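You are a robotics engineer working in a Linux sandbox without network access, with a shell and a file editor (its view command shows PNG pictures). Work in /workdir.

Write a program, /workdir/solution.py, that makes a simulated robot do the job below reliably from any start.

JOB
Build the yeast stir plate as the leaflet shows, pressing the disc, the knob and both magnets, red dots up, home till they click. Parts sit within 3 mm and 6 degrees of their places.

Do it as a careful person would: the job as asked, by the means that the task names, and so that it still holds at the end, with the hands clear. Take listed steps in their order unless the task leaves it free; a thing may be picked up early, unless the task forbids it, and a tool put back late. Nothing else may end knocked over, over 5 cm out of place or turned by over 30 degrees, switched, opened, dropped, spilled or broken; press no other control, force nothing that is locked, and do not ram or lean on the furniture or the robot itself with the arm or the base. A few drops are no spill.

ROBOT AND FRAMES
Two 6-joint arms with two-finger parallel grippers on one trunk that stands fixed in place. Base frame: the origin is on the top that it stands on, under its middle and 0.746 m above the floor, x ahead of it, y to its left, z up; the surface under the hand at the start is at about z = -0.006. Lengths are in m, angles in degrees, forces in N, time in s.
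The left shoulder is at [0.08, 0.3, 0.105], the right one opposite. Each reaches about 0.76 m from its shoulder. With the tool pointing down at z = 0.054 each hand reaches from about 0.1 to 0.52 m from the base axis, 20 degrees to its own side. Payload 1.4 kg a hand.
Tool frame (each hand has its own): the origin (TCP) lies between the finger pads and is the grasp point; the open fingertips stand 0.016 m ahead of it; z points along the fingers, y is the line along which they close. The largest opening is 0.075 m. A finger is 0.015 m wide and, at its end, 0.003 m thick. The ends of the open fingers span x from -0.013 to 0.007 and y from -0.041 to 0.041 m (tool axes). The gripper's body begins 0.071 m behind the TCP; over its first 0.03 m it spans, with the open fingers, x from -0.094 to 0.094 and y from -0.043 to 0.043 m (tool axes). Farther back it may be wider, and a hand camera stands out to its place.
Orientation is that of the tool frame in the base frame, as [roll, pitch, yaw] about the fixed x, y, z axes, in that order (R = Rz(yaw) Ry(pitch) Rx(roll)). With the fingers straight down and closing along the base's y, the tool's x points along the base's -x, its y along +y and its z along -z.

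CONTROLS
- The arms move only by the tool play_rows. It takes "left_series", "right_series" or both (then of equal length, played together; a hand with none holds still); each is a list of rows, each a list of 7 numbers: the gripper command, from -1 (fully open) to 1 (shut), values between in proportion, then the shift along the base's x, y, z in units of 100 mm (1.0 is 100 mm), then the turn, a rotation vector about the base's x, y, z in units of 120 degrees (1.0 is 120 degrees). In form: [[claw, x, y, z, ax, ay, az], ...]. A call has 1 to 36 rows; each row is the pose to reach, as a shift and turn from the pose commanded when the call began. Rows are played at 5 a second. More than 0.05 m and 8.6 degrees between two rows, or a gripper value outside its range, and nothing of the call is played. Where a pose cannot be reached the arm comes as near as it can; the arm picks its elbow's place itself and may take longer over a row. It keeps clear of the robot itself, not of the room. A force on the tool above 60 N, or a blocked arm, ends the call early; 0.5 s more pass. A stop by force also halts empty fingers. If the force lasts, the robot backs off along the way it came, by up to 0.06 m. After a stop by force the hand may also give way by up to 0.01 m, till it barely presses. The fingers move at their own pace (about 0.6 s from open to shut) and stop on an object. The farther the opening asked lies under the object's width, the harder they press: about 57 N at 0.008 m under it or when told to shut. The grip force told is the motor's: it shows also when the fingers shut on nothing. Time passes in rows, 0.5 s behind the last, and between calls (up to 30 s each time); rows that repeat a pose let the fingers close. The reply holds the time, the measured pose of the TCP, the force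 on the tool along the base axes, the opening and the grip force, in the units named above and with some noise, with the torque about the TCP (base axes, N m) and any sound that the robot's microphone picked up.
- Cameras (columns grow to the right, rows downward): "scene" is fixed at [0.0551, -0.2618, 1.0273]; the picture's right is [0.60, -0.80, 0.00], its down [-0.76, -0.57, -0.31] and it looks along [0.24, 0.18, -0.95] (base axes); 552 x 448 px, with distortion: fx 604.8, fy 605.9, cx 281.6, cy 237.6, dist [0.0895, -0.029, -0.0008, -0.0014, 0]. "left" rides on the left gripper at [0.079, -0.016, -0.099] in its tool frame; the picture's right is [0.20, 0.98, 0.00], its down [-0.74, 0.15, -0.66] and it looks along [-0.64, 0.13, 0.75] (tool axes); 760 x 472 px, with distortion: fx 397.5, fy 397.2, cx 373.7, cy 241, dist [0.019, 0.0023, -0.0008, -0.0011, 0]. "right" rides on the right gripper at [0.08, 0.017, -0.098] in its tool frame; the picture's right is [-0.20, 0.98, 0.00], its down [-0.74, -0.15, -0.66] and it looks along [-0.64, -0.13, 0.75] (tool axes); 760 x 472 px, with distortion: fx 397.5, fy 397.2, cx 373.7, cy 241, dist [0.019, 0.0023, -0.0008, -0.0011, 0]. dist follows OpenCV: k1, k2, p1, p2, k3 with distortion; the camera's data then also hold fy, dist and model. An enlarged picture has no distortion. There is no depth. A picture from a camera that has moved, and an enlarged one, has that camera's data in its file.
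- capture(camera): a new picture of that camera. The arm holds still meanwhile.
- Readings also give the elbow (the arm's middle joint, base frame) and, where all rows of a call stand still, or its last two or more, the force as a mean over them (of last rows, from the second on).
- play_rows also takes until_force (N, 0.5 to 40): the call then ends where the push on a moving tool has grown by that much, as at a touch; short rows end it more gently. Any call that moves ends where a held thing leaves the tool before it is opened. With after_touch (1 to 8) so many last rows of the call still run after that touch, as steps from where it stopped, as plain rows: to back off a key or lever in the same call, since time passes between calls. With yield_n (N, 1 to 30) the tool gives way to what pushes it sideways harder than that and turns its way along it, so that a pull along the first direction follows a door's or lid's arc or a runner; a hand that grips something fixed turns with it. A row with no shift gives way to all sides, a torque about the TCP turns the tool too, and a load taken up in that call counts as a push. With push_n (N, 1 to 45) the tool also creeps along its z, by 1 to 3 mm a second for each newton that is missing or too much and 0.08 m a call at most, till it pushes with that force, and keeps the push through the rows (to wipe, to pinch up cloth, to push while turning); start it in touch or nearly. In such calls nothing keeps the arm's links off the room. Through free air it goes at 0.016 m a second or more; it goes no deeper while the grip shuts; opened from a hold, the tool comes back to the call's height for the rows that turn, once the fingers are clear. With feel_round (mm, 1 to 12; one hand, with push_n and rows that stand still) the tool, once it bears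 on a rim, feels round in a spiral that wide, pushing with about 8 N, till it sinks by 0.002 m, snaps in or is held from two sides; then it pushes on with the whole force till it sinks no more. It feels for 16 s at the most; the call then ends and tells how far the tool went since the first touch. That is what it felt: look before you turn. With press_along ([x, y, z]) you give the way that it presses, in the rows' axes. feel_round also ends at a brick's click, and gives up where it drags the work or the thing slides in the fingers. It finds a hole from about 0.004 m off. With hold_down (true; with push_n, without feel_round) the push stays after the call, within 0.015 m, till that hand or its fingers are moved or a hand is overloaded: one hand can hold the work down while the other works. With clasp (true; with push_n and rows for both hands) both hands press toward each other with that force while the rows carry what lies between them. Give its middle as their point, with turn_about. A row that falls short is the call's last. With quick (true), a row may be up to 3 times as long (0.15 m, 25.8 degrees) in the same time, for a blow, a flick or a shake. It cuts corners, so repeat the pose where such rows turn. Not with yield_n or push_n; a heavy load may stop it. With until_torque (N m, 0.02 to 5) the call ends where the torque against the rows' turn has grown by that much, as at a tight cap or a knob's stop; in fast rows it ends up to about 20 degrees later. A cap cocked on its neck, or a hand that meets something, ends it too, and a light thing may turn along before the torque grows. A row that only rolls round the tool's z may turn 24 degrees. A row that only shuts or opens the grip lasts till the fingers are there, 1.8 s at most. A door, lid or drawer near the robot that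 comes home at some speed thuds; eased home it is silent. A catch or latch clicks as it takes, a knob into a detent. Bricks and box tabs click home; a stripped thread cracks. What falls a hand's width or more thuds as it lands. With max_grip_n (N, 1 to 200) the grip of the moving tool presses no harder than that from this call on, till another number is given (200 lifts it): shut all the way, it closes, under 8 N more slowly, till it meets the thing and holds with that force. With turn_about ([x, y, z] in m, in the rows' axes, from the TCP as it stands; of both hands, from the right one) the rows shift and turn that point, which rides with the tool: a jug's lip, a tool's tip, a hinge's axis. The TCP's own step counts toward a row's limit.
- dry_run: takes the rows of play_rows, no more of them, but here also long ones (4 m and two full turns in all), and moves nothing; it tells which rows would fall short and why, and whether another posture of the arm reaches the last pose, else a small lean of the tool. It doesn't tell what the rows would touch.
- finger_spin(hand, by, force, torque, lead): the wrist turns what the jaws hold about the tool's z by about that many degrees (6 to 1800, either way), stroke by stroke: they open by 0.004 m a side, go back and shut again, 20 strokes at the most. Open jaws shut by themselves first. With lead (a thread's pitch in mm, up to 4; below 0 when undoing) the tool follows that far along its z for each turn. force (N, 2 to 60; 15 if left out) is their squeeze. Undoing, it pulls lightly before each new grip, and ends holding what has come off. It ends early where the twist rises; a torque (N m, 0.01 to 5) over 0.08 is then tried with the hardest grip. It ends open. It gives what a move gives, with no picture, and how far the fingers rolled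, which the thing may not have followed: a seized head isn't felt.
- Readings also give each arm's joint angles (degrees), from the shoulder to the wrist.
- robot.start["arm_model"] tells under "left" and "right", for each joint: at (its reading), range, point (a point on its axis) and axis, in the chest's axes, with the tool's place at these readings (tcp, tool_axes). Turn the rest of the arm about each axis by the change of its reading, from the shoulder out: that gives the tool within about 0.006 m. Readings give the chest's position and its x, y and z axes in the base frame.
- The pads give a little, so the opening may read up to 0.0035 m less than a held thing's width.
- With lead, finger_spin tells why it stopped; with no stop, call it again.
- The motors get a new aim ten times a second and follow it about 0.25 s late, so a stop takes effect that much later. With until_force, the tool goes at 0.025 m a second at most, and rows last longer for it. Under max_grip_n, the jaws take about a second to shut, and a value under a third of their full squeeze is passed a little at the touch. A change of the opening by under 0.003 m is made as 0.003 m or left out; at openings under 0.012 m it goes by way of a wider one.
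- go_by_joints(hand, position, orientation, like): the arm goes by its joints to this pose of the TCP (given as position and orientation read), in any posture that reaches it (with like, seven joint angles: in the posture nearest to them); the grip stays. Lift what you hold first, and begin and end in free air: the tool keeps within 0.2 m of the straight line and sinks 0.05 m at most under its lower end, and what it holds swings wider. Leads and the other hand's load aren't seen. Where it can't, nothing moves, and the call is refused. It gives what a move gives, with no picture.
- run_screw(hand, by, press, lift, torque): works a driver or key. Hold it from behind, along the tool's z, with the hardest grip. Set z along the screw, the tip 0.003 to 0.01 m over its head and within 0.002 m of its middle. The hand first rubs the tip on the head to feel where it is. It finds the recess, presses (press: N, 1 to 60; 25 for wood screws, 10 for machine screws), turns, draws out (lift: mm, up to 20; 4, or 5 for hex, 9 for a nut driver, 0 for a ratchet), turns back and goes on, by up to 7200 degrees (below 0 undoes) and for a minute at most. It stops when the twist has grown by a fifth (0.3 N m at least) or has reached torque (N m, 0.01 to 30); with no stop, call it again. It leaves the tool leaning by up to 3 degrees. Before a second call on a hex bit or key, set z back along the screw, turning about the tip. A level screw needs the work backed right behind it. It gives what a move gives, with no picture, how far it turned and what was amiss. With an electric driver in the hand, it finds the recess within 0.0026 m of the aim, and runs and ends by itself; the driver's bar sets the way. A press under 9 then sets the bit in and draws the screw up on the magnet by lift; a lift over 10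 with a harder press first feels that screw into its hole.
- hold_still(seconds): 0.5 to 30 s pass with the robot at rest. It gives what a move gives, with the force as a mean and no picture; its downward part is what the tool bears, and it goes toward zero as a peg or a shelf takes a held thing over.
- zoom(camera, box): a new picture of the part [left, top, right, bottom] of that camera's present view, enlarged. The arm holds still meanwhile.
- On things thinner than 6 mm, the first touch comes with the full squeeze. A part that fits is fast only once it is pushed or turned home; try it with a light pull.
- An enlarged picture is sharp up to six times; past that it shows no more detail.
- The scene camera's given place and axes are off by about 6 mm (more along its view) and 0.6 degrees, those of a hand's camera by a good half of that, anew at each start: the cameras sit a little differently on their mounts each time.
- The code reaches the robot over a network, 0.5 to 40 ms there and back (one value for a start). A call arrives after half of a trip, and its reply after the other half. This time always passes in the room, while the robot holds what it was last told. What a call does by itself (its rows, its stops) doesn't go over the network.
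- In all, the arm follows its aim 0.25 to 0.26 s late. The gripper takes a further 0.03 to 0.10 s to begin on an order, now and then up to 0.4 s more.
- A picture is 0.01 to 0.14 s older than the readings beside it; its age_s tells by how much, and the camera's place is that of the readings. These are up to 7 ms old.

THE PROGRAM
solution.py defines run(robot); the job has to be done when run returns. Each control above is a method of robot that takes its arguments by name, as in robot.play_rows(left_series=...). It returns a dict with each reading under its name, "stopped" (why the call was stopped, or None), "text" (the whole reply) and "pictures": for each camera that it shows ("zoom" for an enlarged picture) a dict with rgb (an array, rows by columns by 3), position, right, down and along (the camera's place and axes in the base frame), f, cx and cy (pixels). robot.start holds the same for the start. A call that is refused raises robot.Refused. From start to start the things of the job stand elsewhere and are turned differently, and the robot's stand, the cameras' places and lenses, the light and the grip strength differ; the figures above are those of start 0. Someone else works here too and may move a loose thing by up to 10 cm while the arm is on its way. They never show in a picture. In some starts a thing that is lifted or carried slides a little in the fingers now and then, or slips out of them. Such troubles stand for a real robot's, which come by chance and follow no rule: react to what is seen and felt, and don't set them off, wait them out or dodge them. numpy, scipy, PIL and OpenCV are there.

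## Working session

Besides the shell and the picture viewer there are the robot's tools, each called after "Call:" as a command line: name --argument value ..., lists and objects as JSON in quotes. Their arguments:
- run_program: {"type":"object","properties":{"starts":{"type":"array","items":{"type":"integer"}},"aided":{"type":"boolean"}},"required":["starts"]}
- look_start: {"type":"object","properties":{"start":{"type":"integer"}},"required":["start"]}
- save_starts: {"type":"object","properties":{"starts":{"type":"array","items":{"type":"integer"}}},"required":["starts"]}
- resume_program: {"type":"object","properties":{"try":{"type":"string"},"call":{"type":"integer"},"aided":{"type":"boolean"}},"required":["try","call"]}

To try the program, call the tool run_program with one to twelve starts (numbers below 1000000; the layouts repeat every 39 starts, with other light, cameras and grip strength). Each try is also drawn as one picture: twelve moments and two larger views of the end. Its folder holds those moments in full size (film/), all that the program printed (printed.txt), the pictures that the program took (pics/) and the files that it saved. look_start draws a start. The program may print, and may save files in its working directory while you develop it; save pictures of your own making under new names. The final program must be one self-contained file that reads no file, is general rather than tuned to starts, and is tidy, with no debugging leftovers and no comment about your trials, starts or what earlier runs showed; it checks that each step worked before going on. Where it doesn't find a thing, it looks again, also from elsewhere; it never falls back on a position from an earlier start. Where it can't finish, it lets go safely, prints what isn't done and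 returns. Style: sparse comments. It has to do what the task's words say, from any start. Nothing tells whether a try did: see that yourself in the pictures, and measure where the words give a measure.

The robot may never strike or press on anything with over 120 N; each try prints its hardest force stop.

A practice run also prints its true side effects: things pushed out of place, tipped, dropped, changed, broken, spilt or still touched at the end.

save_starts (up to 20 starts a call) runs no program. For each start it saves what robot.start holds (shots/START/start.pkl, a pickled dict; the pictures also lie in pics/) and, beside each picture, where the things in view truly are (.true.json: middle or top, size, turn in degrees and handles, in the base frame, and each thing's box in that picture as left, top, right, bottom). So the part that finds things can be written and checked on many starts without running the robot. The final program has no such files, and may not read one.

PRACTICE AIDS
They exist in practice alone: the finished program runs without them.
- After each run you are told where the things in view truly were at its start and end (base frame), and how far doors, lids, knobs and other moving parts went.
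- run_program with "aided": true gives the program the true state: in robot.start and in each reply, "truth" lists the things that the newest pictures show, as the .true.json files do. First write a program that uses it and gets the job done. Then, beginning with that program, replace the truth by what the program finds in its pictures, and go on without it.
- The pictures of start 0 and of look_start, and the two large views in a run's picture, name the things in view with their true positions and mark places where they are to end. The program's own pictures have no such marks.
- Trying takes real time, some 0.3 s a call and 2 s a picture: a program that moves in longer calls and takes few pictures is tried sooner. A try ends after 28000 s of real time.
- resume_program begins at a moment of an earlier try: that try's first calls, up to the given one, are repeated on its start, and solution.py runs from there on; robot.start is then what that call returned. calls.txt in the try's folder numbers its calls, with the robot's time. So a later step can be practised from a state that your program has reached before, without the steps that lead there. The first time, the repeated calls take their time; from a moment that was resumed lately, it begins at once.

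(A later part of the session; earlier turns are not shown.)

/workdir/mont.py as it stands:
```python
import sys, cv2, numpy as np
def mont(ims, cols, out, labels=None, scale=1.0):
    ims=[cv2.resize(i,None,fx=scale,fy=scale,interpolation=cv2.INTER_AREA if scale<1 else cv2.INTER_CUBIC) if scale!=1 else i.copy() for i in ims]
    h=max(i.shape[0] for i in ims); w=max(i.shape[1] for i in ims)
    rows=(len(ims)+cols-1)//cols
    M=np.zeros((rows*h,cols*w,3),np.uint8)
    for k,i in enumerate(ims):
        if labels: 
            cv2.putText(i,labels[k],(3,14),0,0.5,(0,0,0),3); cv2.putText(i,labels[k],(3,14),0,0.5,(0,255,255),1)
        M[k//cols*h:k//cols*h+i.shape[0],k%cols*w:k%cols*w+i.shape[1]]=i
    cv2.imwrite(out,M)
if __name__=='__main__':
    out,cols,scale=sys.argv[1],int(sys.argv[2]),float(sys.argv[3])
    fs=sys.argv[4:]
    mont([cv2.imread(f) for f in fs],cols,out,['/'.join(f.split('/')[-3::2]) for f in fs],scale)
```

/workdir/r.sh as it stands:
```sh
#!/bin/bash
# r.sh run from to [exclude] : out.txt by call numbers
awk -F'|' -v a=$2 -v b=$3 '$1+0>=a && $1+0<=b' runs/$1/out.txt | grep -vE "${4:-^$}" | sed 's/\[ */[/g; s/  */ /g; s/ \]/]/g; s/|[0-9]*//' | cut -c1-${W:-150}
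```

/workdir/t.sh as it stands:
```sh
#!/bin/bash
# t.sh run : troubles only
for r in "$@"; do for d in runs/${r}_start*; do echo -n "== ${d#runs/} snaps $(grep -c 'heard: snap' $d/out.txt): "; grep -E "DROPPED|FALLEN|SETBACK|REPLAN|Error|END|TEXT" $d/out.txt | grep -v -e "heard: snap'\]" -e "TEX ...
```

```bash
cd /workdir && N=1800 ./t.sh 058; grep -nE "dragging|DRAG" runs/058_start27/out.txt | head; cat src/i_spot.py
```

```text
== 058_start27 snaps 3: 407 TEXT ['right OOR: row 2 (row 2: arm is stretched; short by 0.004 m and 0.0 degrees)'];409 TEXT ['right OOR: row 1 (row 1: arm is stretched; short by 0.003 m and 0.0 degrees)'];411 TEXT ['right OOR: row 1 (row 1: arm is stretched; short by 0.004 m and 0.0 degrees)'];413 TEXT ['right OOR: row 1 (row 1: arm is stretched; short by 0.003 m and 0.0 degrees)'];415 TEXT ['right OOR: row 1 (row 1: arm is stretched; short by 0.003 m and 0.0 degrees)'];417 TEXT ['right OOR: row 1 (row 1: arm is stretched; short by 0.004 m and 0.0 degrees)'];419 TEXT ['right OOR: row 2 (row 2: arm is stretched; short by 0.004 m and 0.0 degrees)'];421 TEXT ['right OOR: row 1 (row 1: arm is stretched; short by 0.003 m and 0.0 degrees)'];423 TEXT ['right OOR: row 1 (row 1: arm is stretched; short by 0.003 m and 0.0 degrees)'];425 TEXT ['right OOR: row 1 (row 1: arm is stretched; short by 0.003 m and 0.0 degrees)'];443 RP knob ?;443 SB no grip reaches knob;460 TEXT ['right OOR: row 2 (row 2: arm is stretched; short by 0.004 m and 0.0 degrees)'];461 TEXT ['right OOR: row 5 (row 5: arm is stretched; short by 0.004 m and 0.0 degrees)'];462 TEXT ['right OOR: row 3 (row 3: arm is stretched; short by 0.005 m and 0.0 degrees)'];462 SB hand does not get to its place;474 SB no grip reaches knob;486 SB no grip reaches knob;498 SB no grip reaches knob;510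 SB no grip reaches knob;522 SB no grip reaches knob;534 SB no grip reaches knob;546 SB no grip reaches knob;568 END cpu 65.721;
== 058_start38 snaps 0: 192 SB disc is not to be found;252 SB disc is not to be found;312 SB disc is not to be found;372 SB disc is not to be found;432 SB disc is not to be found;492 SB disc is not to be found;552 SB disc is not to be found;612 SB disc is not to be found;672 SB disc is not to be found;694 END cpu 230.553;
== 058_start66 snaps 3: 235 SB disc is not to be found;278 SB disc is not to be found;321 SB disc is not to be found;364 SB disc is not to be found;407 SB disc is not to be found;450 SB disc is not to be found;493 SB disc is not to be found;536 SB disc is not to be found;587 FALLEN disc 0.745 377.756 1.102 3.066;920 SB no grip reaches knob;932 SB no grip reaches knob;943 SB no grip reaches knob;954 SB no grip reaches knob;965 SB no grip reaches knob;976 SB no grip reaches knob;987 SB no grip reaches knob;998 SB no grip reaches knob;1009 SB no grip reaches knob;1030 END cpu 220.664;
== 058_start77 snaps 4: 586 END cpu 49.674;
380:402|423 dragging 14872 (array([ 0.77, -0.02,  0.01]), 71, 50)
381:402|423 DRAG knob right 13.428 [-0.12 -0.03  0.  ]
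431:443|467 dragging 14872 None
439:455|478 dragging 14872 (array([ 0.77, -0.02,  0.01]), 71, 50)
440:455|478 DRAG knob right 13.671 [-0.1  -0.06  0.  ]
456:474|503 dragging 14872 None
464:486|510 dragging 14872 None
472:498|517 dragging 14872 None
480:510|523 dragging 14872 None
488:522|530 dragging 14872 None


# ----------------------------------------------------- spotting the things

def stitched(tiles):
    """Joins enlarged pictures of one camera into one."""
    f = float(np.mean([tile["f"] for tile in tiles]))
    spans = np.array([(np.array([(0, 0), tile["rgb"].shape[1::-1]]) - (tile["cx"], tile["cy"])) * f / tile["f"]
                      for tile in tiles])
    origin = spans[:, 0].min(0)
    size = tuple(int(v) for v in spans[:, 1].max(0) - origin)
    total = np.zeros((size[1], size[0], 4), np.float32)
    for tile, span in zip(tiles, spans - origin):
        k, (low, high) = f / tile["f"], span.astype(int)
        weight = np.minimum.outer(*(np.minimum(np.arange(n) + 1, n - np.arange(n)) for n in tile["rgb"].shape[:2]))
        layer = np.dstack([tile["rgb"], weight > 0]) * weight[..., None].astype(np.float32)
        part = total[low[1]:high[1] + 1, low[0]:high[0] + 1]
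        part += cv2.warpAffine(layer, np.column_stack([k * np.eye(2), span[0] - low + (k - 1) / 2]), part.shape[1::-1])
    total /= np.maximum(total[..., 3:], 1e-3)
    return {**tiles[0], "rgb": cv2.convertScaleAbs(total)[..., :3], "f": f, "cx": -origin[0], "cy": -origin[1]}


def log_colours(rgb):
    """Red and blue against green, and lightness."""
    tone = np.log(rgb.astype(np.float32) + 8)
    return np.stack([tone[..., 0] - tone[..., 1], tone[..., 2] - tone[..., 1], tone.mean(-1)], -1)


def ramp(x, zero, one):
    return np.clip((x - zero) / (one - zero), 0, 1).astype(np.float32)


def sample(image, uv):
    return cv2.remap(image, uv.astype(np.float32), None, cv2.INTER_LINEAR)


def table_grid(step, z):
    x, y = np.meshgrid(np.arange(0.02, 0.9, step), np.arange(-0.7, 0.7, step), indexing="ij")
    return np.stack([x, y, np.full_like(x, z)], -1)


class Palette:
    """What paper and the table's wood look like in one camera."""

    def __init__(self):
        self.paper, self.wood, self.paper_seen = np.array([0.06, -0.11]), None, 2000

    def learn(self, view, mask, leaflet, table):
        printed = 1 - open_mask(view, [leaflet])
        paper = log_colours(view.rgb[cv2.erode(mask & printed, np.ones((25, 25))) > 0])
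        if len(paper) > self.paper_seen:
            self.paper_seen = len(paper)
            self.paper = np.median(paper[paper[:, 2] >= np.median(paper[:, 2]), :2], axis=0)
        points = table_grid(0.01, table)[5:50, 25:-25]
        uv = view.project(points)
        bare = (sample(mask & (1 - printed), uv) > 0) & ((points - view.T[:3, 3]) @ view.T[:3, 2] > 0.05)
        if bare.sum() > 150:
            wood = log_colours(sample(view.rgb, uv)[bare])
            warmth = wood[:, 0] - wood[:, 1]
            self.wood = np.median(wood[warmth >= np.percentile(warmth, 35)], axis=0)

    def cues(self, view):
        """A function that tells for pixels how much they look like each of the kit's colours, from 0 to 1."""
        smooth, size, wood = cv2.GaussianBlur(view.rgb, (0, 0), 1), view.size, self.wood
        if wood is None:
            wood = np.array([*(self.paper + [0.22, -0.35]), np.median(log_colours(smooth[::4, ::4])[..., 2])])
        paper, wood_tint = self.paper.astype(np.float32), wood[:2] - self.paper

        def at(uv):
            colours = log_colours(sample(smooth, np.clip(uv, 0, size - 1)))
            tint = colours[..., :2] - paper
            red, blue, light = tint[..., 0], tint[..., 1], colours[..., 2] - wood[2]
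            green = ramp(red, -0.03, -0.15) * ramp(blue, -0.1, -0.22)
            grey = ramp(tint @ wood_tint / max(wood_tint @ wood_tint, 0.03), 0.72, 0.42) * (1 - green)
            redness = red + 0.4 * blue
            return {"green": green, "grey": grey, "redness": redness,
                    "slate": grey * ramp(light, 0.5, 0.3), "white": grey * ramp(light, -0.1, 0.2),
                    "black": ramp(light, -0.25, -0.55) * (1 - green), "red": ramp(redness, 0.4, 0.6),
                    "orange": ramp(red - wood_tint[0], 0.08, 0.18) * ramp(red - blue, 0.55, 0.75),
                    "glint": np.maximum(grey, ramp(redness, 0.4, 0.6))}

        return at


def blobs(view, cue, mask, z, core, ring, fill):
    """Places at the height z where a colour fills a disc and keeps out of a ring round it; radii in mm."""
    step = np.clip(core / 5, 2, 8)
    points = table_grid(step * MM, z)
    uv, rays = view.project(points), points - view.T[:3, 3]
    valid = sample(mask, uv) * (rays @ view.T[:3, 2] > 0.05) * (unit(rays)[..., 2] < -0.2).astype(np.float32)
    shown = np.vstack([cue(rows) for rows in np.array_split(uv, 8)]) * valid
    reach = int(ring[1] / step) + 1
    radius = step * np.hypot(*np.mgrid[-reach:reach + 1, -reach:reach + 1])
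    disc, band = (kernel / kernel.sum() for kernel in (radius <= core, (radius >= ring[0]) & (radius <= ring[1])))
    inside = cv2.filter2D(shown, -1, disc) / np.maximum(cv2.filter2D(valid, -1, disc), 0.7) / fill
    around = cv2.filter2D(1.5 * shown / fill + 0.5 * (1 - valid), -1, band)
    score = cv2.GaussianBlur(inside - around, (0, 0), 0.4 * core / step)
    found = []
    while len(found) < 6 and score.max() > 0.15:
        peak = np.unravel_index(score.argmax(), score.shape)
        found.append((float(score[peak]), points[peak]))
        score[np.linalg.norm(points - points[peak], axis=2) < ring[0] * MM] = 0
    return found


def sight(view, shape, guess, scale, spread, blockers, radius=None, turns=None):
    """Searches round a guessed pose with that covariance and fits the shape there."""
    ray = guess[:3, 3] - view.T[:3, 3]
    across = unit(np.cross(ray, view.T[:3, 1]))
    axes = np.column_stack([across, np.cross(unit(ray), across), unit(ray)])
    doubts = np.sqrt(np.diag(axes.T @ spread[:3, :3] @ axes))
    size = np.ptp(shape.corners, axis=0).max()
    radius = radius or float(np.clip(3 * doubts[:2].max(), 5 * MM, 60 * MM))
    grid = max(radius / 9, 1.5 * MM, size / 40 if turns is not None else 0)
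    depth_step = 2.5 * norm(ray) * grid / size
    depths = min(int(2 * min(doubts[2], np.sqrt(spread[2, 2]) / max(-axes[2, 2], 0.3)) / depth_step + 0.5), 3)
    shifts = level_shifts(radius, grid, np.arange(-depths, depths + 1) * depth_step) @ axes.T
    if turns is None:
        turn_step = 3 * grid / size
        count = min(int(2.5 * np.sqrt(spread[5, 5]) / turn_step + 0.5), 5)
        turns = np.arange(-count, count + 1) * turn_step
    poses = [pose(guess[:3, 3], rot(EZ * turn) @ guess[:3, :3]) for turn in turns]
    stiffness = leeway(1000, 180)
    stiffness[:6, :6] += np.linalg.inv(spread) / 2
    best = Fit(guess, scale)
    for k, start in enumerate([guess] + search_shape(view, shape, poses, scale, shifts, grid, blockers)):
        reaches = (1.5 * grid / MM, grid / MM, 1.5, 1) if grid > 2 * MM else (2.5, 1.5, 1)
        fit = fit_shape([view], shape, start, scale, stiffness, blockers, reaches, guess)
        if fit.score > best.score + 0.015 * (k > 0) and fit.count > 0.7 * best.count:
            best = fit
    return best


def painted_share(view, cue, shape, points, fit, blockers):
    """How many of these points of the shape, where they are in sight, have that colour."""
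    points = points[~hidden(shape.solids, points, apply(inv(fit.T), view.T[:3, 3]) / fit.scale)]
    points = apply(fit.T, points * fit.scale)
    uv = view.project(points)
    uv = uv[view.inside(uv) & ~hidden(list(blockers), points, view.T[:3, 3])]
    return float(cue(uv[None]).mean()) if len(uv) > 2 else 0.0


def magnet_looks(view, T, scale, uv):
    """For each pixel, whether a magnet there mirrors the room (not the table) and whether it shows its dot."""
    back = inv(T)
    eye, up = apply(back, view.T[:3, 3]) / scale, back[:3, 2]
    rays = unit(view.local_rays(uv) @ (back @ view.T)[:3, :3].T)
    a, b = (rays[..., :2] ** 2).sum(-1) + 1e-12, rays[..., :2] @ eye[:2]
    root = b * b - a * (eye[:2] @ eye[:2] - MAGNET_RADIUS ** 2)
    hit = eye + rays * ((-b - np.sqrt(np.maximum(root, 0))) / a)[..., None]
    normal = unit(hit * [1, 1, 0])
    mirrored = (rays - 2 * (rays * normal).sum(-1, keepdims=True) * normal) @ up
    on_mantle = (root > 0) * (np.abs(hit[..., 2] - MAGNET_HEIGHT / 2) < 7.2 * MM)
    grey = on_mantle * np.maximum(ramp(mirrored, -0.15, 0.15), 0.3)
    end = MAGNET_HEIGHT * (eye[2] > 0)
    on_end = np.linalg.norm(eye[:2] + rays[..., :2] * ((end - eye[2]) / (rays[..., 2:] + 1e-12)), axis=-1)
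    dot = (on_end < DOT_RADIUS) & (eye[2] > MAGNET_HEIGHT)
    if abs(up[2]) > 0.7:
        grey = np.maximum(grey, (on_end < MAGNET_RADIUS) & ~dot)
    return np.stack([grey, dot], -1).astype(np.float32)


def match_magnet(view, cues, mask, poses, scale, radius, weights=(1, 2)):
    """Matches each pose near its place; returns scores, and the rays to where the magnet's middle is seen."""
    middles = [apply(T, EZ * scale * MAGNET_HEIGHT / 2) for T in poses]
    cell = max(radius / 50, 0.25 * MM)
    pitch = view.focal[0] * cell / ((middles[0] - view.T[:3, 3]) @ view.T[:3, 2])
    inner, outer = int(13 * MM / cell), int((13 * MM + radius) / cell)
    centre = view.project(middles[0])
    patch, area = (pitch * np.mgrid[-n:n + 1, -n:n + 1][::-1].transpose(1, 2, 0) for n in (inner, outer))
    valid, colours = sample(mask, centre + area).astype(np.float32), cues(centre + area)
    redness = colours["redness"] * valid
    peak = max(float(cv2.blur(redness, (5, 5)).max()), 0.55)
    level = (peak + min(float(np.percentile(redness, 85)), peak - 0.2)) / 2
    red = ramp(redness, level - 0.06, level + 0.06)
    seen = np.dstack([colours["grey"] * (1 - red), red])
    weight = valid[..., None] * np.float32(weights)
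    window = np.dstack([np.linalg.norm(patch, axis=2) <= pitch * inner] * 2).astype(np.float32)
    present = cv2.matchTemplate(seen * seen * weight, window, cv2.TM_CCORR)
    results = []
    for T, middle in zip(poses, middles):
        looks = cv2.GaussianBlur(magnet_looks(view, T, scale, view.project(middle) + patch), (0, 0), 0.8)
        shared = cv2.matchTemplate(seen * weight, looks, cv2.TM_CCORR)
        expected = cv2.matchTemplate(weight, looks * looks, cv2.TM_CCORR)
        score = cv2.GaussianBlur(2 * shared / (expected + present + 6 * (MM / cell) ** 2), (0, 0), 0.7)
        _, top, _, (u, v) = cv2.minMaxLoc(score)
        from_peak = np.hypot(*(np.indices(score.shape) - np.array([v, u])[:, None, None]))
        near = np.maximum(score - 0.97 * top, 0) * (from_peak < 6)
        v, u = ndimage.center_of_mass(near) if near.sum() > 0 else (v, u)
        uv = centre + pitch * (np.array([u, v]) - outer + inner)
        results.append((top, unit(view.T[:3, :3] @ view.local_rays(uv))))
    return results


def sight_anyhow(views, shape, point, scale, turns, blockers):
    """Searches near the point for a shape that may lie in any way, and fits it to all the views."""
    middle = pose((shape.corners.max(0) + shape.corners.min(0)) * scale / 2)
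    slants = [slope * rot(EZ * 2 * np.pi * k / n) @ EX
              for slope in np.radians(np.arange(0, 91, 15)) for n in [int(23 * np.sin(slope)) + 1] for k in range(n)]
    poses = [pose(point + height * EZ, rot(slant) @ rot(EZ * turn)) @ inv(middle)
             for height in (0, 22 * MM) for slant in slants for turn in turns]
    grid = max(np.ptp(shape.corners, axis=0).max() / 15, 3 * MM)

    def best_fits(starts, reaches):
        fits = [fit_shape(views, shape, T, scale, leeway(20, 20), blockers, reaches) for T in starts]
        return sorted(fits, key=lambda fit: -fit.count * fit.score ** 2)

    starts = poses[:1]
    for view, other in zip(views, views[1:] + views):
        for T in search_shape(view, shape, poses, scale, level_shifts(55 * MM, grid), grid, best=30):
            ray = T[:3, 3] - view.T[:3, 3]
            along_ray = np.arange(-30, 41, 3)[:, None] * MM * ray / ray[2]
            starts += search_shape(other, shape, [T], scale, along_ray, grid, best=1)
    rough = best_fits(starts, (2 * grid / MM, grid / MM, 2))[:6]
    overturned = middle @ spin(np.pi, EX) @ inv(middle)
    return best_fits([fit.T @ side for fit in rough for side in (np.eye(4), overturned)], (6, 3, 2, 1))[0]
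```

```bash
cd /workdir && sed -n 1,30p src/j_bench.py; sed -n 149,158p src/j_bench.py; sed -n 180,408p src/j_bench.py
```

```text
# --------------------------------------------------------------- the bench

SHAPES = {"case": case_shape(), "top": top_shape(), "fan": fan_shape(), "block": block_shape(), "board": board_shape(),
          "disc": disc_shape(), "knob": knob_shape(), "magnet": magnet_shape()}

# colour and its height, radii of the coloured core and of a ring without it, share filled, turns to try, least score
Signs = namedtuple("Signs", "cue height core ring fill turns score")
SIGNS = {"case": Signs("slate", 25, 50, (125, 150), 1, range(0, 360, 6), 0.58),
         "top": Signs("white", 10, 45, (100, 120), 1, range(0, 90, 6), 0.6),
         "fan": Signs("black", 12, 22, (52, 66), 1, range(0, 90, 10), 0.62),
         "block": Signs("green", 28, 22, (45, 60), 0.12, range(0, 180, 10), 0.55),
         "board": Signs("green", 3, 16, (40, 50), 0.7, range(0, 360, 10), 0.55),
         "disc": Signs("orange", 10, 16, (34, 44), 1, range(0, 180, 20), 0.65),
         "knob": Signs("red", 19, 6, (14, 22), 1, range(1), 0.66),
         "magnet": Signs("glint", 8, 5, (14, 22), 0.7, range(0, 360, 10), 0.55)}

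UPRIGHT = np.eye(4)
LYING = pose(EZ * MAGNET_RADIUS) @ spin(np.pi / 2, EX) @ pose(-EZ * MAGNET_HEIGHT / 2)
HEADLONG = pose(EZ * MAGNET_HEIGHT) @ spin(np.pi, EX)
IN_BLOCK = pose(EZ * 6 * MM)


def resized(T, scale):
    return pose(T[:3, 3] * scale, T[:3, :3])


class Thing:
    """Something of the kit: on a spot of the table, or carried by another thing or by an arm."""
    def cues(self, view):
        view.cues = view.cues or view.palette.cues(view)
        return view.cues

    def cue(self, view, colour):
        return lambda uv: self.cues(view)(uv)[colour]

    def overview(self, source):
        return self.view(source, self.take(self.robot.capture(camera=source))["pictures"][source])

    def blockers(self, view, thing):
        solids = view.robot + [hull_planes(self.leaflet.corners())]
        for other in self.others(thing):
            solids += moved_solids(other.T, other.shape.solids, self.world.scale)
        return solids

    def bare_mask(self, view, thing):
        """Pixels that show the table, unless this thing is there."""
        hulls = [self.leaflet.corners()]
        if thing.missing:
            hulls += [foot.corners for foot in stand_obstacles(self.stand.T) if foot.corners[:, 2].max() < 0.2]
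        points = view.on_plane(np.mgrid[:view.size[0]:4, :view.size[1]:4].T, self.world.table)
        sideways, back, _ = apply(inv(self.leaflet.T), points).transpose(2, 0, 1)
        in_front = cv2.resize(((np.abs(sideways) < 0.66) & (back < 0.07)).astype(np.uint8), view.mask.shape[::-1])
        return view.mask & in_front & open_mask(view, hulls + [other.corners() for other in self.others(thing)])

    # getting to know the cameras

    def learn_leaflet(self, view):
        place, score = find_leaflet(view, view.mask, self.world.table)
        dbg("leaflet", view.source, place, score)  #D
        score -= 0.1 * (view.source != "scene")
        if score > self.leaflet_score or score > max(self.leaflet_score - 0.1, LEAFLET_SURE):
            self.leaflet, self.leaflet_score = Leaflet(self.world, view, *place), score

    def learn_colours(self, view):
        view.palette.learn(view, view.mask, self.leaflet.corners(), self.world.table)

    def learn_mount(self, arm, view):
        """Finds out from the fingers in its picture how a hand's camera sits."""
        fingers, tool = finger_shape(arm.width), arm.T
        shifts = level_shifts(10 * MM, MM, np.arange(-6, 7, 3) * MM) @ view.T[:3, :3].T
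        fits = [fit_shape([view], fingers, T, 1, leeway(3, 0.35), anchor=tool)
                for T in [tool] + search_shape(view, fingers, [tool], 1, shifts, MM)]
        best = max(fits, key=lambda fit: fit.score)
        dbg("fingers", arm.hand, best.score, (inv(tool) @ best.T)[:3, 3] / MM)  #D
        if best.score > 0.65:
            self.note(view, best)
        return best.score > 0.65

    def learn_stand(self, view):
        """Finds out from the robot's feet in its picture how the scene camera sits."""
        fit = sight(view, stand_shape(), np.eye(4), 1, np.linalg.inv(leeway(12, 0.6))[:6, :6], view.robot)
        dbg("stand", fit.score, fit.count, fit.T[:3, 3] / MM, rotvec(fit.T[:3, :3]) / DEG)  #D
        if fit.score > 0.6 and fit.count > 60:
            self.note(view, fit)
            self.stand = Fixture(self.world, view, UPRIGHT)

    def note(self, view, fit, thing=None):
        self.world.note(view, fit, *((thing.spot, thing.rest) if thing else ()))
        self.world.solve()
        before, view.T = view.T, self.world.camera(view.source, view.given)
        change = view.T @ inv(before)
        view.robot = moved_solids(change, view.robot)
        return view.T @ resized(inv(before) @ fit.T, self.world.scale / fit.scale)

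    # finding things

    def share_in_sight(self, view, thing, T=None):
        T, shape = thing.T if T is None else T, thing.shape
        if view.focal[0] * MM < 0.6 * norm(T[:3, 3] - view.T[:3, 3]):
            return 0.0
        points = apply(T, np.vstack([shape.samples[::3, :3], shape.corners[::3]]) * self.world.scale)
        seen = view.inside(view.project(points), 4) & ((points - view.T[:3, 3]) @ view.T[:3, 2] > 0.03)
        return float((seen & ~hidden(self.blockers(view, thing), points, view.T[:3, 3])).mean())

    def convincing(self, view, thing, fit, blockers, count):
        signs, body = SIGNS[thing.kind], self.body(thing)
        paint = max(painted_share(view, self.cue(view, SIGNS[member.kind].cue), body, apply(T, member.shape.paint),
                                  fit, blockers) for member, T in [(thing, UPRIGHT)] + self.riders(thing))
        dbg_fit(self, view, thing, fit, blockers, paint)  #D
        needed = signs.score if paint > 0.35 else signs.score + (0.2 if thing.missing else 0.12)
        needed -= 0.06 * (fit.count > 450 and not thing.missing)
        return fit.score > needed and fit.count > count * min(len(thing.shape.samples), 450 if fit.score > 0.8 else 700)

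    def confirm(self, view, thing):
        """Looks for a thing of the table where it should be; returns its pose as this view shows it, or None."""
        spread = self.world.expected_spread(view, thing.spot, thing.rest)
        if thing.kind == "magnet":
            radius = float(np.clip(3 * np.sqrt(spread[0, 0] + spread[1, 1]), 8 * MM, 30 * MM))
            return self.sight_magnet(view, thing, thing.middle(), radius)
        blockers, wider = self.blockers(view, thing), 4 * spread + np.linalg.inv(leeway(3, 1))[:6, :6]
        for spread, unchecked in [(spread, True), (wider, True)] + [(spread, False)] * (thing is self.case):
            fit = sight(view, self.body(thing, unchecked), thing.T, self.world.scale, spread, blockers)
            if self.convincing(view, thing, fit, blockers, 0.1):
                break
        else:
            return None
        misfit = np.concatenate(gap(thing.T, fit.T))
        if misfit @ np.linalg.solve(spread + np.linalg.inv(leeway(1, 1))[:6, :6], misfit) > 30:
            dbg("  shifted", thing.kind, misfit[:3] / MM, misfit[3:] / DEG)  #D
            thing.stand(fit.T, thing.rest)
        return self.accept(view, thing, fit)

    def accept(self, view, thing, fit):
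        thing.missing = False
        return self.note(view, fit, thing)

    def sight_magnet(self, view, magnet, middle, radius, least=0.55):
        """Tries all the ways in which a magnet can rest near that place."""
        world, known = self.world, not magnet.missing
        rests = [(LYING, yaw) for yaw in np.radians(np.arange(0, 360, 10))]
        rests += [(rest, world.x[magnet.spot][2] if known else 0) for rest in (UPRIGHT, HEADLONG)]
        poses = [world.resting(*middle[:2], yaw, rest) for rest, yaw in rests]
        scores, rays = map(np.array, zip(*match_magnet(view, self.cues(view), self.bare_mask(view, magnet), poses,
                                                       world.scale, radius)))
        scores[-1] -= 0.1
        if known:
            scores += [(0.06 if magnet.end_seen else 0.03) * T[:3, 2] @ magnet.T[:3, 2] for T in poses]

        def by_colour(k):
            centre = apply(poses[k], EZ * world.scale * MAGNET_HEIGHT / 2)
            information = leeway(1000, 8 if k < 36 else 100)
            information[:3, :3] += (np.eye(3) - np.outer(rays[k], rays[k])) / (0.7 * MM) ** 2
            weighted = rays[k] / np.array([radius, radius, 3 * MM]) ** 2
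            place = view.T[:3, 3] + rays[k] * (weighted @ (centre - view.T[:3, 3])) / (weighted @ rays[k])
            return Fit(shifted(poses[k], place - centre), world.scale, information=information)

        def reversed_pose(T):
            pivot = pose(apply(T, EZ * world.scale * MAGNET_HEIGHT / 2))
            return pivot @ spin(np.pi) @ inv(pivot) @ T

        def likelihood(T):
            return self.dot_shown(view, T) + (0.25 * T[:3, 2] @ magnet.T[:3, 2] if known else 0)

        k, lying = int(scores.argmax()), int(scores[:36].argmax())
        fit = by_colour(k)
        dbg_magnet(self, view, middle, scores, k, poses[k], rays[k])  #D
        if view.focal[0] * MM > 3.5 * norm(middle - view.T[:3, 3]):
            starts = [(by_colour(j).T, j, 0.72) for j in (lying, (lying + 18) % 36, 36, 37)
                      if scores[j] > max(scores[k] - 0.2, 0.35)]
            if known and magnet.end_seen:
                starts.append((magnet.T, int(np.argmax([T[:3, 2] @ magnet.T[:3, 2] for T in poses])), 0.6))
            outlines = [(self.outline_magnet(view, magnet, T, rays[j]), j, needed) for T, j, needed in starts]
            fit, k = max([(outline, j) for outline, j, needed in outlines if outline.score > needed], default=(fit, k),
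                         key=lambda pair: pair[0].score + scores[pair[1]] / 2)
        if fit.score and k < 36 and likelihood(reversed_pose(fit.T)) > likelihood(fit.T):
            fit = self.outline_magnet(view, magnet, reversed_pose(fit.T), rays[k])
        if scores[k] < least and not fit.score:
            return None
        if not known or fit.T[:3, 2] @ magnet.T[:3, 2] < 0.9 or norm(gap(fit.T, magnet.T)[0]) > 7 * MM:
            magnet.stand(fit.T, rests[k][0])
            magnet.end_seen = False
        if fit.score > 0:
            magnet.end_seen |= self.dot_shown(view, fit.T) > min(self.dot_shown(view, reversed_pose(fit.T)), 0)
        return self.accept(view, magnet, fit)

    def outline_magnet(self, view, magnet, T, ray):
        """Refines a magnet's pose by its edges, which also tell its distance."""
        turns = (0, -9, 9) if abs(T[2, 2]) < 0.5 else (0,)
        stiffness = leeway(1, np.array([0.7, 0.7, 1 + turns[-1]]))
        stiffness[:3, :3] = np.linalg.inv(np.eye(3) * (2 * MM) ** 2 + np.outer(ray, ray) * (3 * MM / ray[2]) ** 2)
        pivot, blockers = pose(apply(T, 10 * MM * EZ)), self.blockers(view, magnet)
        fits = [fit_shape([view], magnet.shape, pivot @ spin(turn * DEG) @ inv(pivot) @ T, self.world.scale, stiffness,
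                          blockers, (2, 1, 0.5)) for turn in turns]
        fit = max(fits, key=lambda fit: fit.score)  #D
        dbg_fit(self, view, magnet, fit, blockers, gap(T, fit.T)[0] / MM, gap(T, fit.T)[1] / DEG)  #D
        return max(fits, key=lambda fit: fit.score)

    def dot_shown(self, view, T):
        """1 where a magnet at that pose shows its red dot, -1 where that end is plain, 0 where it is out of sight."""
        dot = apply(T, SHAPES["magnet"].paint * self.world.scale)
        facing, uv = unit(view.T[:3, 3] - dot[0]) @ T[:3, 2], view.project(dot)[None]
        if facing > 0.15 and self.cues(view)(uv)["redness"].mean() > 0.4:
            return 1
        return -int(facing > 0.35 and sample(view.mask, uv).all())

    def discover(self, view, thing):
        """Looks for a thing all over the picture."""
        world, signs, mask = self.world, SIGNS[thing.kind], self.bare_mask(view, thing)
        cue = self.cue(view, "grey" if self.top.carrier is thing else signs.cue)
        places = blobs(view, cue, mask, world.table + signs.height * MM, *signs[2:5])
        if thing.kind == "magnet":
            a, lenience = np.arange(0, 2 * np.pi, 0.2), 0.1 * min(thing.setbacks, 2)
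            for score, place in places:
                ring = view.project(place + 17 * MM * np.c_[np.cos(a), np.sin(a)] @ view.T[:3, :2].T)[None]
                around = self.cues(view)(ring)
                crowding = np.mean(np.maximum(around["glint"], around["green"]) * (0.4 + 0.6 * sample(mask, ring)))
                tried = any(norm(place - other) < 20 * MM for other in self.no_magnets)
                in_reach = any(norm(place - base) < 0.72 for base in ARM_BASE.values())
                if score > 0.5 - lenience and crowding < 0.2 + lenience and in_reach and not tried \
                        and self.sight_magnet(view, thing, place, 8 * MM, 0.62) is not None:
                    return
            return
        if view.source == "scene":
            thing.hunches = [place for _, place in places[:2]]
        shape, blockers = self.body(thing), self.blockers(view, thing)
        centre = (shape.corners.max(0) + shape.corners.min(0)) * [0.5, 0.5, 0]
        for _, place in places[:3]:
            trial = copy.copy(world)
            spread = trial.expected_spread(view, trial.new_spot(*place[:2], 0, 50, 360), UPRIGHT)
            fit = sight(view, shape, flat_pose(*place[:2], world.table, 0), world.scale, spread, blockers,
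                        (signs.core / 2 + 10) * MM + norm(centre) / 2, np.radians(signs.turns))
            if self.convincing(view, thing, fit, blockers, 0.2) and self.share_in_sight(view, thing, fit.T) > 0.6:
                thing.stand(fit.T)
                self.accept(view, thing, fit)
                return

    def discover_fallen(self, views, thing, point):
        """Looks near the point for a thing that may lie askew, overturned or on something else."""
        world, shape = self.world, self.body(thing)
        solids = [solid for other in self.others(thing)
                  for solid in moved_solids(other.T, other.shape.solids, world.scale)]
        turns = np.radians(np.arange(0, SIGNS[thing.kind].turns.stop, 15))
        rough = sight_anyhow(views, shape, point, world.scale, turns, solids)
        fit, view = max(((fit_shape([view], shape, rough.T, world.scale, leeway(2, 1.5), solids + view.robot), view)
                         for view in views), key=lambda pair: pair[0].count)
        dbg("FALLEN", thing.kind, rough.score, rough.count, np.arccos(min(fit.T[2, 2], 1)) / DEG, (fit.T[2, 3] - world.table) / MM)  #D
        if rough.score > 0.45 and self.convincing(view, thing, fit, solids + view.robot, 0.2):
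            rest = resized(inv(flat_pose(*fit.T[:2, 3], world.table, yaw_of(fit.T))) @ fit.T, 1 / world.scale)
            thing.stand(fit.T, UPRIGHT if rest[2, 2] > np.cos(3 * DEG) and rest[2, 3] < 4 * MM else rest)
            self.accept(view, thing, fit)

    def loose(self):
        return [thing for thing in self.things if not thing.carrier and thing is not self.board]

    def register(self, view):
        """Brings all that a wide picture shows into the books."""
        dbg("register", view.source)  #D
        self.learn_colours(view)
        for thing in self.loose():
            if thing.spot is not None and not (thing.missing and thing.kind == "magnet"):
                share, enough = self.share_in_sight(view, thing), 0.95 if thing.kind == "magnet" else 0.55
                if share > enough and self.confirm(view, thing) is None and share > 0.9:
                    thing.missing = True
        for thing in self.loose():
            if thing.missing:
                self.discover(view, thing)
        dbg_state(self)  #D
```

```bash
cd /workdir && ls shots | tr '\n' ' '; ls shots/61 shots/61/pics; cat src/l_look.py; grep -E "fit f[0-9]+ disc" runs/058_start38/out.txt | head -8;  grep -E "fit f[0-9]+ disc" runs/058_start66/out.txt | head -12
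```

```text
0 1 10 103 11 12 13 14 142 15 16 17 18 19 2 20 21 22 23 24 25 26 3 39 4 40 41 42 43 44 45 46 47 48 49 5 50 51 52 53 54 55 56 57 58 59 6 60 61 62 63 64 65 7 8 9 shots/61:
pics
start.pkl

shots/61/pics:
000_left.json
000_left.png
000_left.true.json
000_right.json
000_right.png
000_right.true.json
000_scene.json
000_scene.png
000_scene.true.json


# ----------------------------------------------------------- looking round

class Lookout:
    """Moves the arms so that the cameras see what is needed."""

    def __init__(self, bench):
        self.bench, self.world = bench, bench.world

    def orient(self):
        """Finds the leaflet, which tells where the wall is and what white looks like."""
        bench, pictures = self.bench, self.bench.robot.start["pictures"]
        bench.learn_leaflet(bench.view("scene", pictures["scene"]))
        for arm in bench.arms:
            bench.learn_mount(arm, bench.view(arm.hand, pictures[arm.hand]))
        first_views = [bench.view(hand, pictures[hand]) for hand in HANDS]
        for fold, inward in ((TUCKED, 0), (DRAWN_IN, 30), (PEEKING, 5), (PEEKING, -25), (DRAWN_IN, -40)):
            for arm, side in zip(bench.arms, (-1, 1)):
                arm.slide(chain(arm.hand, [arm.joints[0] + side * inward * DEG, *fold[1:]])[0], 35 * MM)
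            for source in bench.lenses:
                if source == "scene" or bench.leaflet_score < LEAFLET_SURE:
                    bench.learn_leaflet(bench.overview(source))
            if bench.leaflet_score > LEAFLET_SURE:
                break
        if not bench.leaflet:
            raise Setback("the leaflet is not to be found")
        for view in first_views:
            bench.learn_colours(view)

    def take_stock(self):
        bench = self.bench
        self.clear_view()
        view = bench.mosaic()
        bench.learn_stand(view)
        bench.learn_leaflet(bench.overview("scene"))
        bench.register(view)
        bench.learn_leaflet(bench.overview("scene"))

    def survey(self):
        self.clear_view()
        self.bench.register(self.bench.mosaic())

    def clear_view(self):
        for arm in sorted(self.bench.arms, key=lambda arm: -arm.stretch):
            arm.park()

    def vantage(self, arms, point, distance, cost):
        """The best move that has a camera look at the point; cost prices the direction of view."""
        obstacles, moves = self.bench.obstacles(), []
        for arm, yaw, tilt in itertools.product(arms, range(0, 360, 15), (-15, 0, 15, 30)):
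            mount, R = self.world.mount(arm.hand), pointing_down(yaw * DEG, tilt * DEG)
            ray = R @ mount[:3, :3] @ unit([0, -0.27, 1])
            for span in distance * np.array([1, 1.3, 1.7]):
                T = pose(point - span * ray - R @ mount[:3, 3], R)
                if T[2, 3] > self.world.table + 75 * MM:
                    moves.append(Move(cost(ray) + span / distance, arm, None, T))
        return cheapest(moves, lambda move: effort(move.arm, move.goal, OPEN, obstacles, 0) + 3 * float(
            move.arm.room(solve_joints(move.arm.hand, move.goal, stretch=True), OPEN, obstacles) < 15 * MM))

    def go(self, move):
        if move:
            move.arm.travel(move.goal, OPEN)
        return move

    def look_from(self, arm, point, distance, side, slope):
        """Aims a camera at the point, so many degrees aside from the arm's own bearing and off the vertical."""
        outward = rot(EZ * side * DEG) @ unit((point - ARM_BASE[arm.hand]) * [1, 1, 0])
        wanted = np.sin(slope * DEG) * outward - np.cos(slope * DEG) * EZ
        return self.go(self.vantage([arm], point, distance, lambda ray: 5 * angle_between(ray, wanted)))

    def calibrate(self, arm):
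        """Looks at the larger things from several sides, which shows the errors of the arm's joints."""
        bench, base = self.bench, ARM_BASE[arm.hand]
        for k, (side, slope) in enumerate(((0, 25), (-70, 30), (70, 20), (15, 50))):
            marks = [thing.middle() for thing in (bench.case, bench.top, bench.fan, bench.block) if not thing.missing]
            marks.sort(key=lambda point: abs(norm(point - base) - 0.35))
            point = marks[k % len(marks[:2])] if marks else np.array([0.35, base[1] / 2, 0])
            if self.look_from(arm, point, 0.3, side, slope):
                bench.register(bench.overview(arm.hand))
        arm.set_opening(25 * MM)
        bench.learn_mount(arm, bench.close_up(arm, apply(arm.T, finger_shape(arm.width).corners)))

    def seek_fallen(self, thing, place):
        """Looks from three sides at a place where the thing may lie anyhow."""
        point = np.append(place[:2], self.world.table + 32 * MM)
        arm = min(self.bench.arms, key=lambda arm: abs(norm(point - ARM_BASE[arm.hand]) - 0.35) + bool(arm.load))
        size = np.ptp(thing.shape.corners, axis=0).max()
        views = [self.bench.close_up(arm, point[None], 45 * MM + size / 2)
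                 for side, slope in ((0, 12), (-90, 25), (90, 25))
                 if self.look_from(arm, point, 0.2 + size / 2, side + 20 * thing.setbacks, slope)]
        if len(views) > 1:
            self.bench.discover_fallen(views, thing, point)

    def glance(self, arm, inward, tilt):
        q = np.radians([-inward if arm.hand == "left" else inward, -9, 14, 85 - tilt, 0, 0])
        arm.other.park()
        if not arm.load and arm.room(q, OPEN, self.bench.obstacles(arm)) > 5 * MM:
            arm.travel(chain(arm.hand, q)[0], OPEN)
            self.bench.register(self.bench.overview(arm.hand))

    def peer(self, point):
        free = [arm for arm in self.bench.arms if not arm.load]
        move = self.go(self.vantage(free, point, 0.28, lambda ray: 3 * ray[2]))
        if move:
            self.bench.register(self.bench.overview(move.arm.hand))

    def find(self, thing):
        """Searches in one way after another till the thing is found."""
        thing = thing.root
        last_seen = [thing.middle()] if thing.on_table else []
        searches = [self.survey] + [partial(self.glance, arm, *way) for arm in self.bench.arms
                                    for way in ((-20, 20), (15, 25), (50, 25), (60, 0), (20, -5), (-25, -5))]
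        searches += [partial(self.peer, base * [1, 1, 0] + 0.16 * rot(EZ * bearing * DEG) @ EX)
                     for base in ARM_BASE.values() for bearing in (-60, 0, 60)]
        if thing.kind != "magnet":
            searches += [partial(self.seek_fallen, thing, place) for place in thing.hunches + last_seen]
            if thing.lost_at is not None:
                searches.insert(0, partial(self.seek_fallen, thing, thing.lost_at))
        for search in searches:
            if thing.missing:
                search()
        if thing.missing:
            self.bench.no_magnets.clear()
            raise Setback(f"the {thing.kind} is not to be found")

    def check(self, arm, thing):
        """The pose of a thing of the table as this arm's camera shows it from where it is."""
        bench = self.bench
        for border in (15 * MM, 40 * MM):
            corners = apply(thing.T, bench.body(thing).corners * self.world.scale)
            T = bench.confirm(bench.close_up(arm, corners, border), thing)
            if T is not None:
                return T
        doubtful = thing.kind == "magnet" and not thing.end_seen
        if doubtful:
            bench.no_magnets.append(thing.middle())
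        thing.missing = True
        bench.register(bench.overview(arm.hand))
        raise (Setback if thing.missing and not doubtful else Replan)(f"the {thing.kind} is not where it was")

    def face(self, thing, normal):
        """Looks at one side of a thing."""
        point = thing.middle()
        screens = [hull_planes(other.corners(), 5 * MM) for other in self.bench.others(thing.root)]
        move = self.go(self.vantage(self.bench.arms, point, 0.2, lambda ray: 4 * max(ray @ normal, -0.65)
                                    + 9 * hidden(screens, point[None] - 0.01 * ray, point - 0.2 * ray)[0]))
        if not move:
            raise Setback(f"no camera gets a look at the {thing.kind}")
        self.check(move.arm, thing.root)
        return move.arm

    def find_dot(self, magnet):
        """Makes sure by one of its ends that this is a magnet, and which way it lies."""
        place, end = magnet.middle(), magnet.T[:3, 2]
        for normal in (end, -end):
            self.face(magnet, normal if abs(end[2]) < 0.5 else magnet.T[:3, 2] + EZ)
            if magnet.end_seen or magnet.rest is HEADLONG:
                return
        self.bench.no_magnets.append(place)
        magnet.lose()
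        raise Replan("no red dot is to be seen")
29|40   fit f025 disc 0.89 n73 0.075
35|57   fit f034 disc 0.83 n142 0.034
15|15   fit f009 disc 0.92 n53 0.0
15|15   fit f010 disc 0.30 n54 0.106
22|34   fit f025 disc 0.34 n60 0.606
140|148   fit f067 disc 0.88 n78 1.0
146|160   fit f073 disc 0.96 n25 1.0
221|236   fit f101 disc 0.87 n77 1.0
227|247   fit f104 disc 0.99 n24 1.0
264|279   fit f118 disc 0.87 n78 1.0
270|290   fit f121 disc 0.95 n57 1.0
307|323   fit f135 disc 0.88 n78 1.0
313|334   fit f138 disc 0.95 n56 1.0
350|367   fit f152 disc 0.89 n79 1.0
```

Call:
save_starts --starts '[27,38,66,77,500,501,502,503,504,505,506,507,508,509,510,511,512,513,514,515]'

```text
shots/27: start.pkl, pics/000_scene.true.json, pics/000_right.true.json, pics/000_left.true.json
shots/38: start.pkl, pics/000_scene.true.json, pics/000_right.true.json, pics/000_left.true.json
shots/66: start.pkl, pics/000_scene.true.json, pics/000_right.true.json, pics/000_left.true.json
shots/77: start.pkl, pics/000_scene.true.json, pics/000_right.true.json, pics/000_left.true.json
shots/500: start.pkl, pics/000_scene.true.json, pics/000_right.true.json, pics/000_left.true.json
shots/501: start.pkl, pics/000_scene.true.json, pics/000_right.true.json, pics/000_left.true.json
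shots/502: start.pkl, pics/000_scene.true.json, pics/000_right.true.json, pics/000_left.true.json
shots/503: start.pkl, pics/000_scene.true.json, pics/000_right.true.json, pics/000_left.true.json
shots/504: start.pkl, pics/000_scene.true.json, pics/000_right.true.json, pics/000_left.true.json
shots/505: start.pkl, pics/000_scene.true.json, pics/000_right.true.json, pics/000_left.true.json
shots/506: start.pkl, pics/000_scene.true.json, pics/000_right.true.json, pics/000_left.true.json
shots/507: start.pkl, pics/000_scene.true.json, pics/000_right.true.json, pics/000_left.true.json
shots/508: start.pkl, pics/000_scene.true.json, pics/000_right.true.json, pics/000_left.true.json
shots/509: start.pkl, pics/000_scene.true.json, pics/000_right.true.json, pics/000_left.true.json
shots/510: start.pkl, pics/000_scene.true.json, pics/000_right.true.json, pics/000_left.true.json
shots/511: start.pkl, pics/000_scene.true.json, pics/000_right.true.json, pics/000_left.true.json
shots/512: start.pkl, pics/000_scene.true.json, pics/000_right.true.json, pics/000_left.true.json
shots/513: start.pkl, pics/000_scene.true.json, pics/000_right.true.json, pics/000_left.true.json
shots/514: start.pkl, pics/000_scene.true.json, pics/000_right.true.json, pics/000_left.true.json
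shots/515: start.pkl, pics/000_scene.true.json, pics/000_right.true.json, pics/000_left.true.json
```

```bash
cd /workdir && python mont.py tmp/m.jpg 4 0.6 runs/058_start38/f025_* runs/058_start38/f034_* runs/058_start66/f009_* runs/058_start66/f010_* runs/058_start66/f025_* runs/058_start66/f067_* runs/058_start66/f073_* runs/058_start66/f121_*; W=200 ./r.sh 058_start66 0 40 "TEXT|arrived|between" | head -70
```

```text
0 leaflet scene [0.45 0.04 0.04 0.45] 0.932
0 fingers left 0.928 [-0.55 -1.33 -1.76]
0 fingers right 0.934 [3.16 1.04 -1.22]
3 leaflet scene [0.45 0.05 0.04 0.45] 0.919
14 stand 0.737 80.305 [-6.81 -1.11 -1.7] [-1.4 0.22 0.16]
15 leaflet scene [0.46 0.05 0.04 0.45] 0.926
15 register scene
15 fit f001 case 0.73 n202 1.0
15 fit f002 case 0.29 n150 1.0
15 fit f003 case 0.26 n104 1.0
15 fit f004 top 0.27 n74 0.367
15 fit f005 top 0.37 n65 0.177
15 fit f006 fan 0.30 n91 0.22
15 fit f007 fan 0.26 n78 0.171
15 fit f008 fan 0.26 n78 0.21
15 fit f009 disc 0.92 n53 0.0
15 fit f010 disc 0.30 n54 0.106
15 fit f011 knob 0.87 n122 1.0
15 magnet f012 [0.04 -0.09] k 0 0.91 rival 0.80 lying 0.91 up 0.42
15 magnet f013 [0.55 -0.55] k 16 0.62 rival 0.59 lying 0.62 up 0.31
15 state s=0.956 z=-6.9 case:- top:- fan:- block:- board:- disc:- knob(6,4,0) magnet(3,2,-4) magnet(511,-457,156)
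16 leaflet scene [0.46 0.05 0.04 0.46] 0.924
18 fingers left 0.803 [-0.09 -0.08 -0.07]
20 register right
20 fit f014 case 0.83 n180 1.0
20 fit f015 case 0.27 n86 0.516
20 fit f016 top 0.62 n104 0.75
20 fit f017 fan 0.35 n104 1.0
20 fit f018 block 0.68 n155 1.0
20 state s=0.957 z=-8.4 case:- top:- fan:- block(-27,-13,-4) board(-27,-13,176) disc:- knob(7,5,0) magnet(3,3,-4) magnet(512,-457,156)
22 register right
22 fit f019 block 0.77 n310 0.337
22 fit f020 case 0.69 n218 1.0
22 fit f021 top 0.76 n75 1.0
22 fit f022 fan 0.41 n80 1.0
22 fit f023 fan 0.51 n59 0.72
22 fit f024 fan 0.26 n73 0.051
22 fit f025 disc 0.34 n60 0.606
22 state s=0.964 z=-7.7 case(-30,-3,-4) top:- fan:- block(-11,-9,-4) board(-11,-9,176) disc:- knob(9,5,0) magnet(3,3,-4) magnet(513,-457,156)
24 register right
24 fit f026 block 0.77 n250 0.665
24 fit f027 fan 0.81 n94 1.0
24 fit f028 fan 0.30 n46 0.477
24 state s=0.972 z=-10.2 case(-25,-4,-3) top:- fan:- block(-8,-6,-3) board(-8,-6,177) disc:- knob(13,8,0) magnet(4,4,-4) magnet(416,-490,87)
26 fingers right 0.778 [0.2 0.31 -0.26]
26 transfer case 25 25 0.833
26 CARRY case right 1.957 [0.28 -0.34 -0.01]
28 fit f029 case 0.80 n307 1.0
28 pick case [10.75 1.76 2.22] [0. 0. 2.08]
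31 fit f030 case 0.73 n249 1.0
31 pick case [10.95 2.74 3.26] [0. 0. 2.47]
```

View /workdir/tmp/m.jpg

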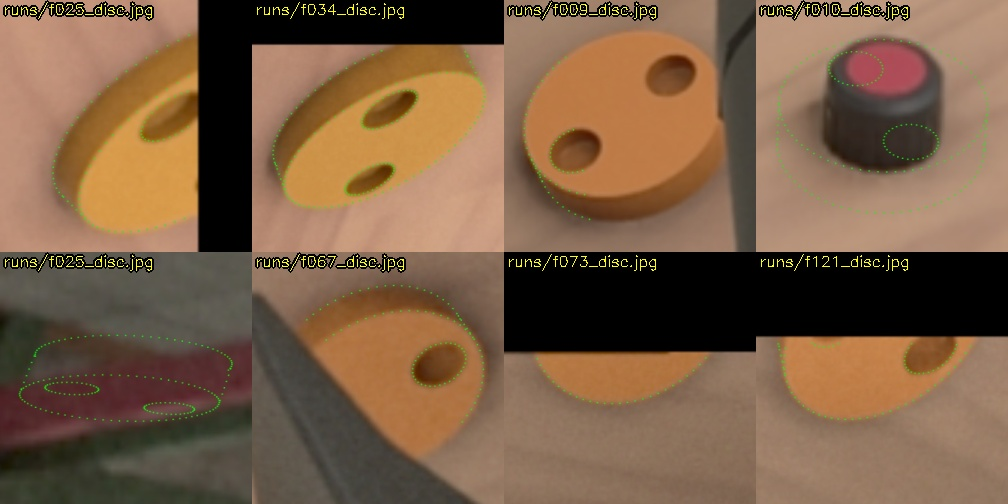

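```bash
cd /workdir && ls runs/058_start66/pics | grep scene.png | head -5; python mont.py tmp/m.jpg 2 1 $(ls runs/058_start66/pics/*scene.png | head -3) shots/27/pics/000_scene.png
```

```text
000_scene.png
004_scene.png
017_scene.png
018_scene.png
```

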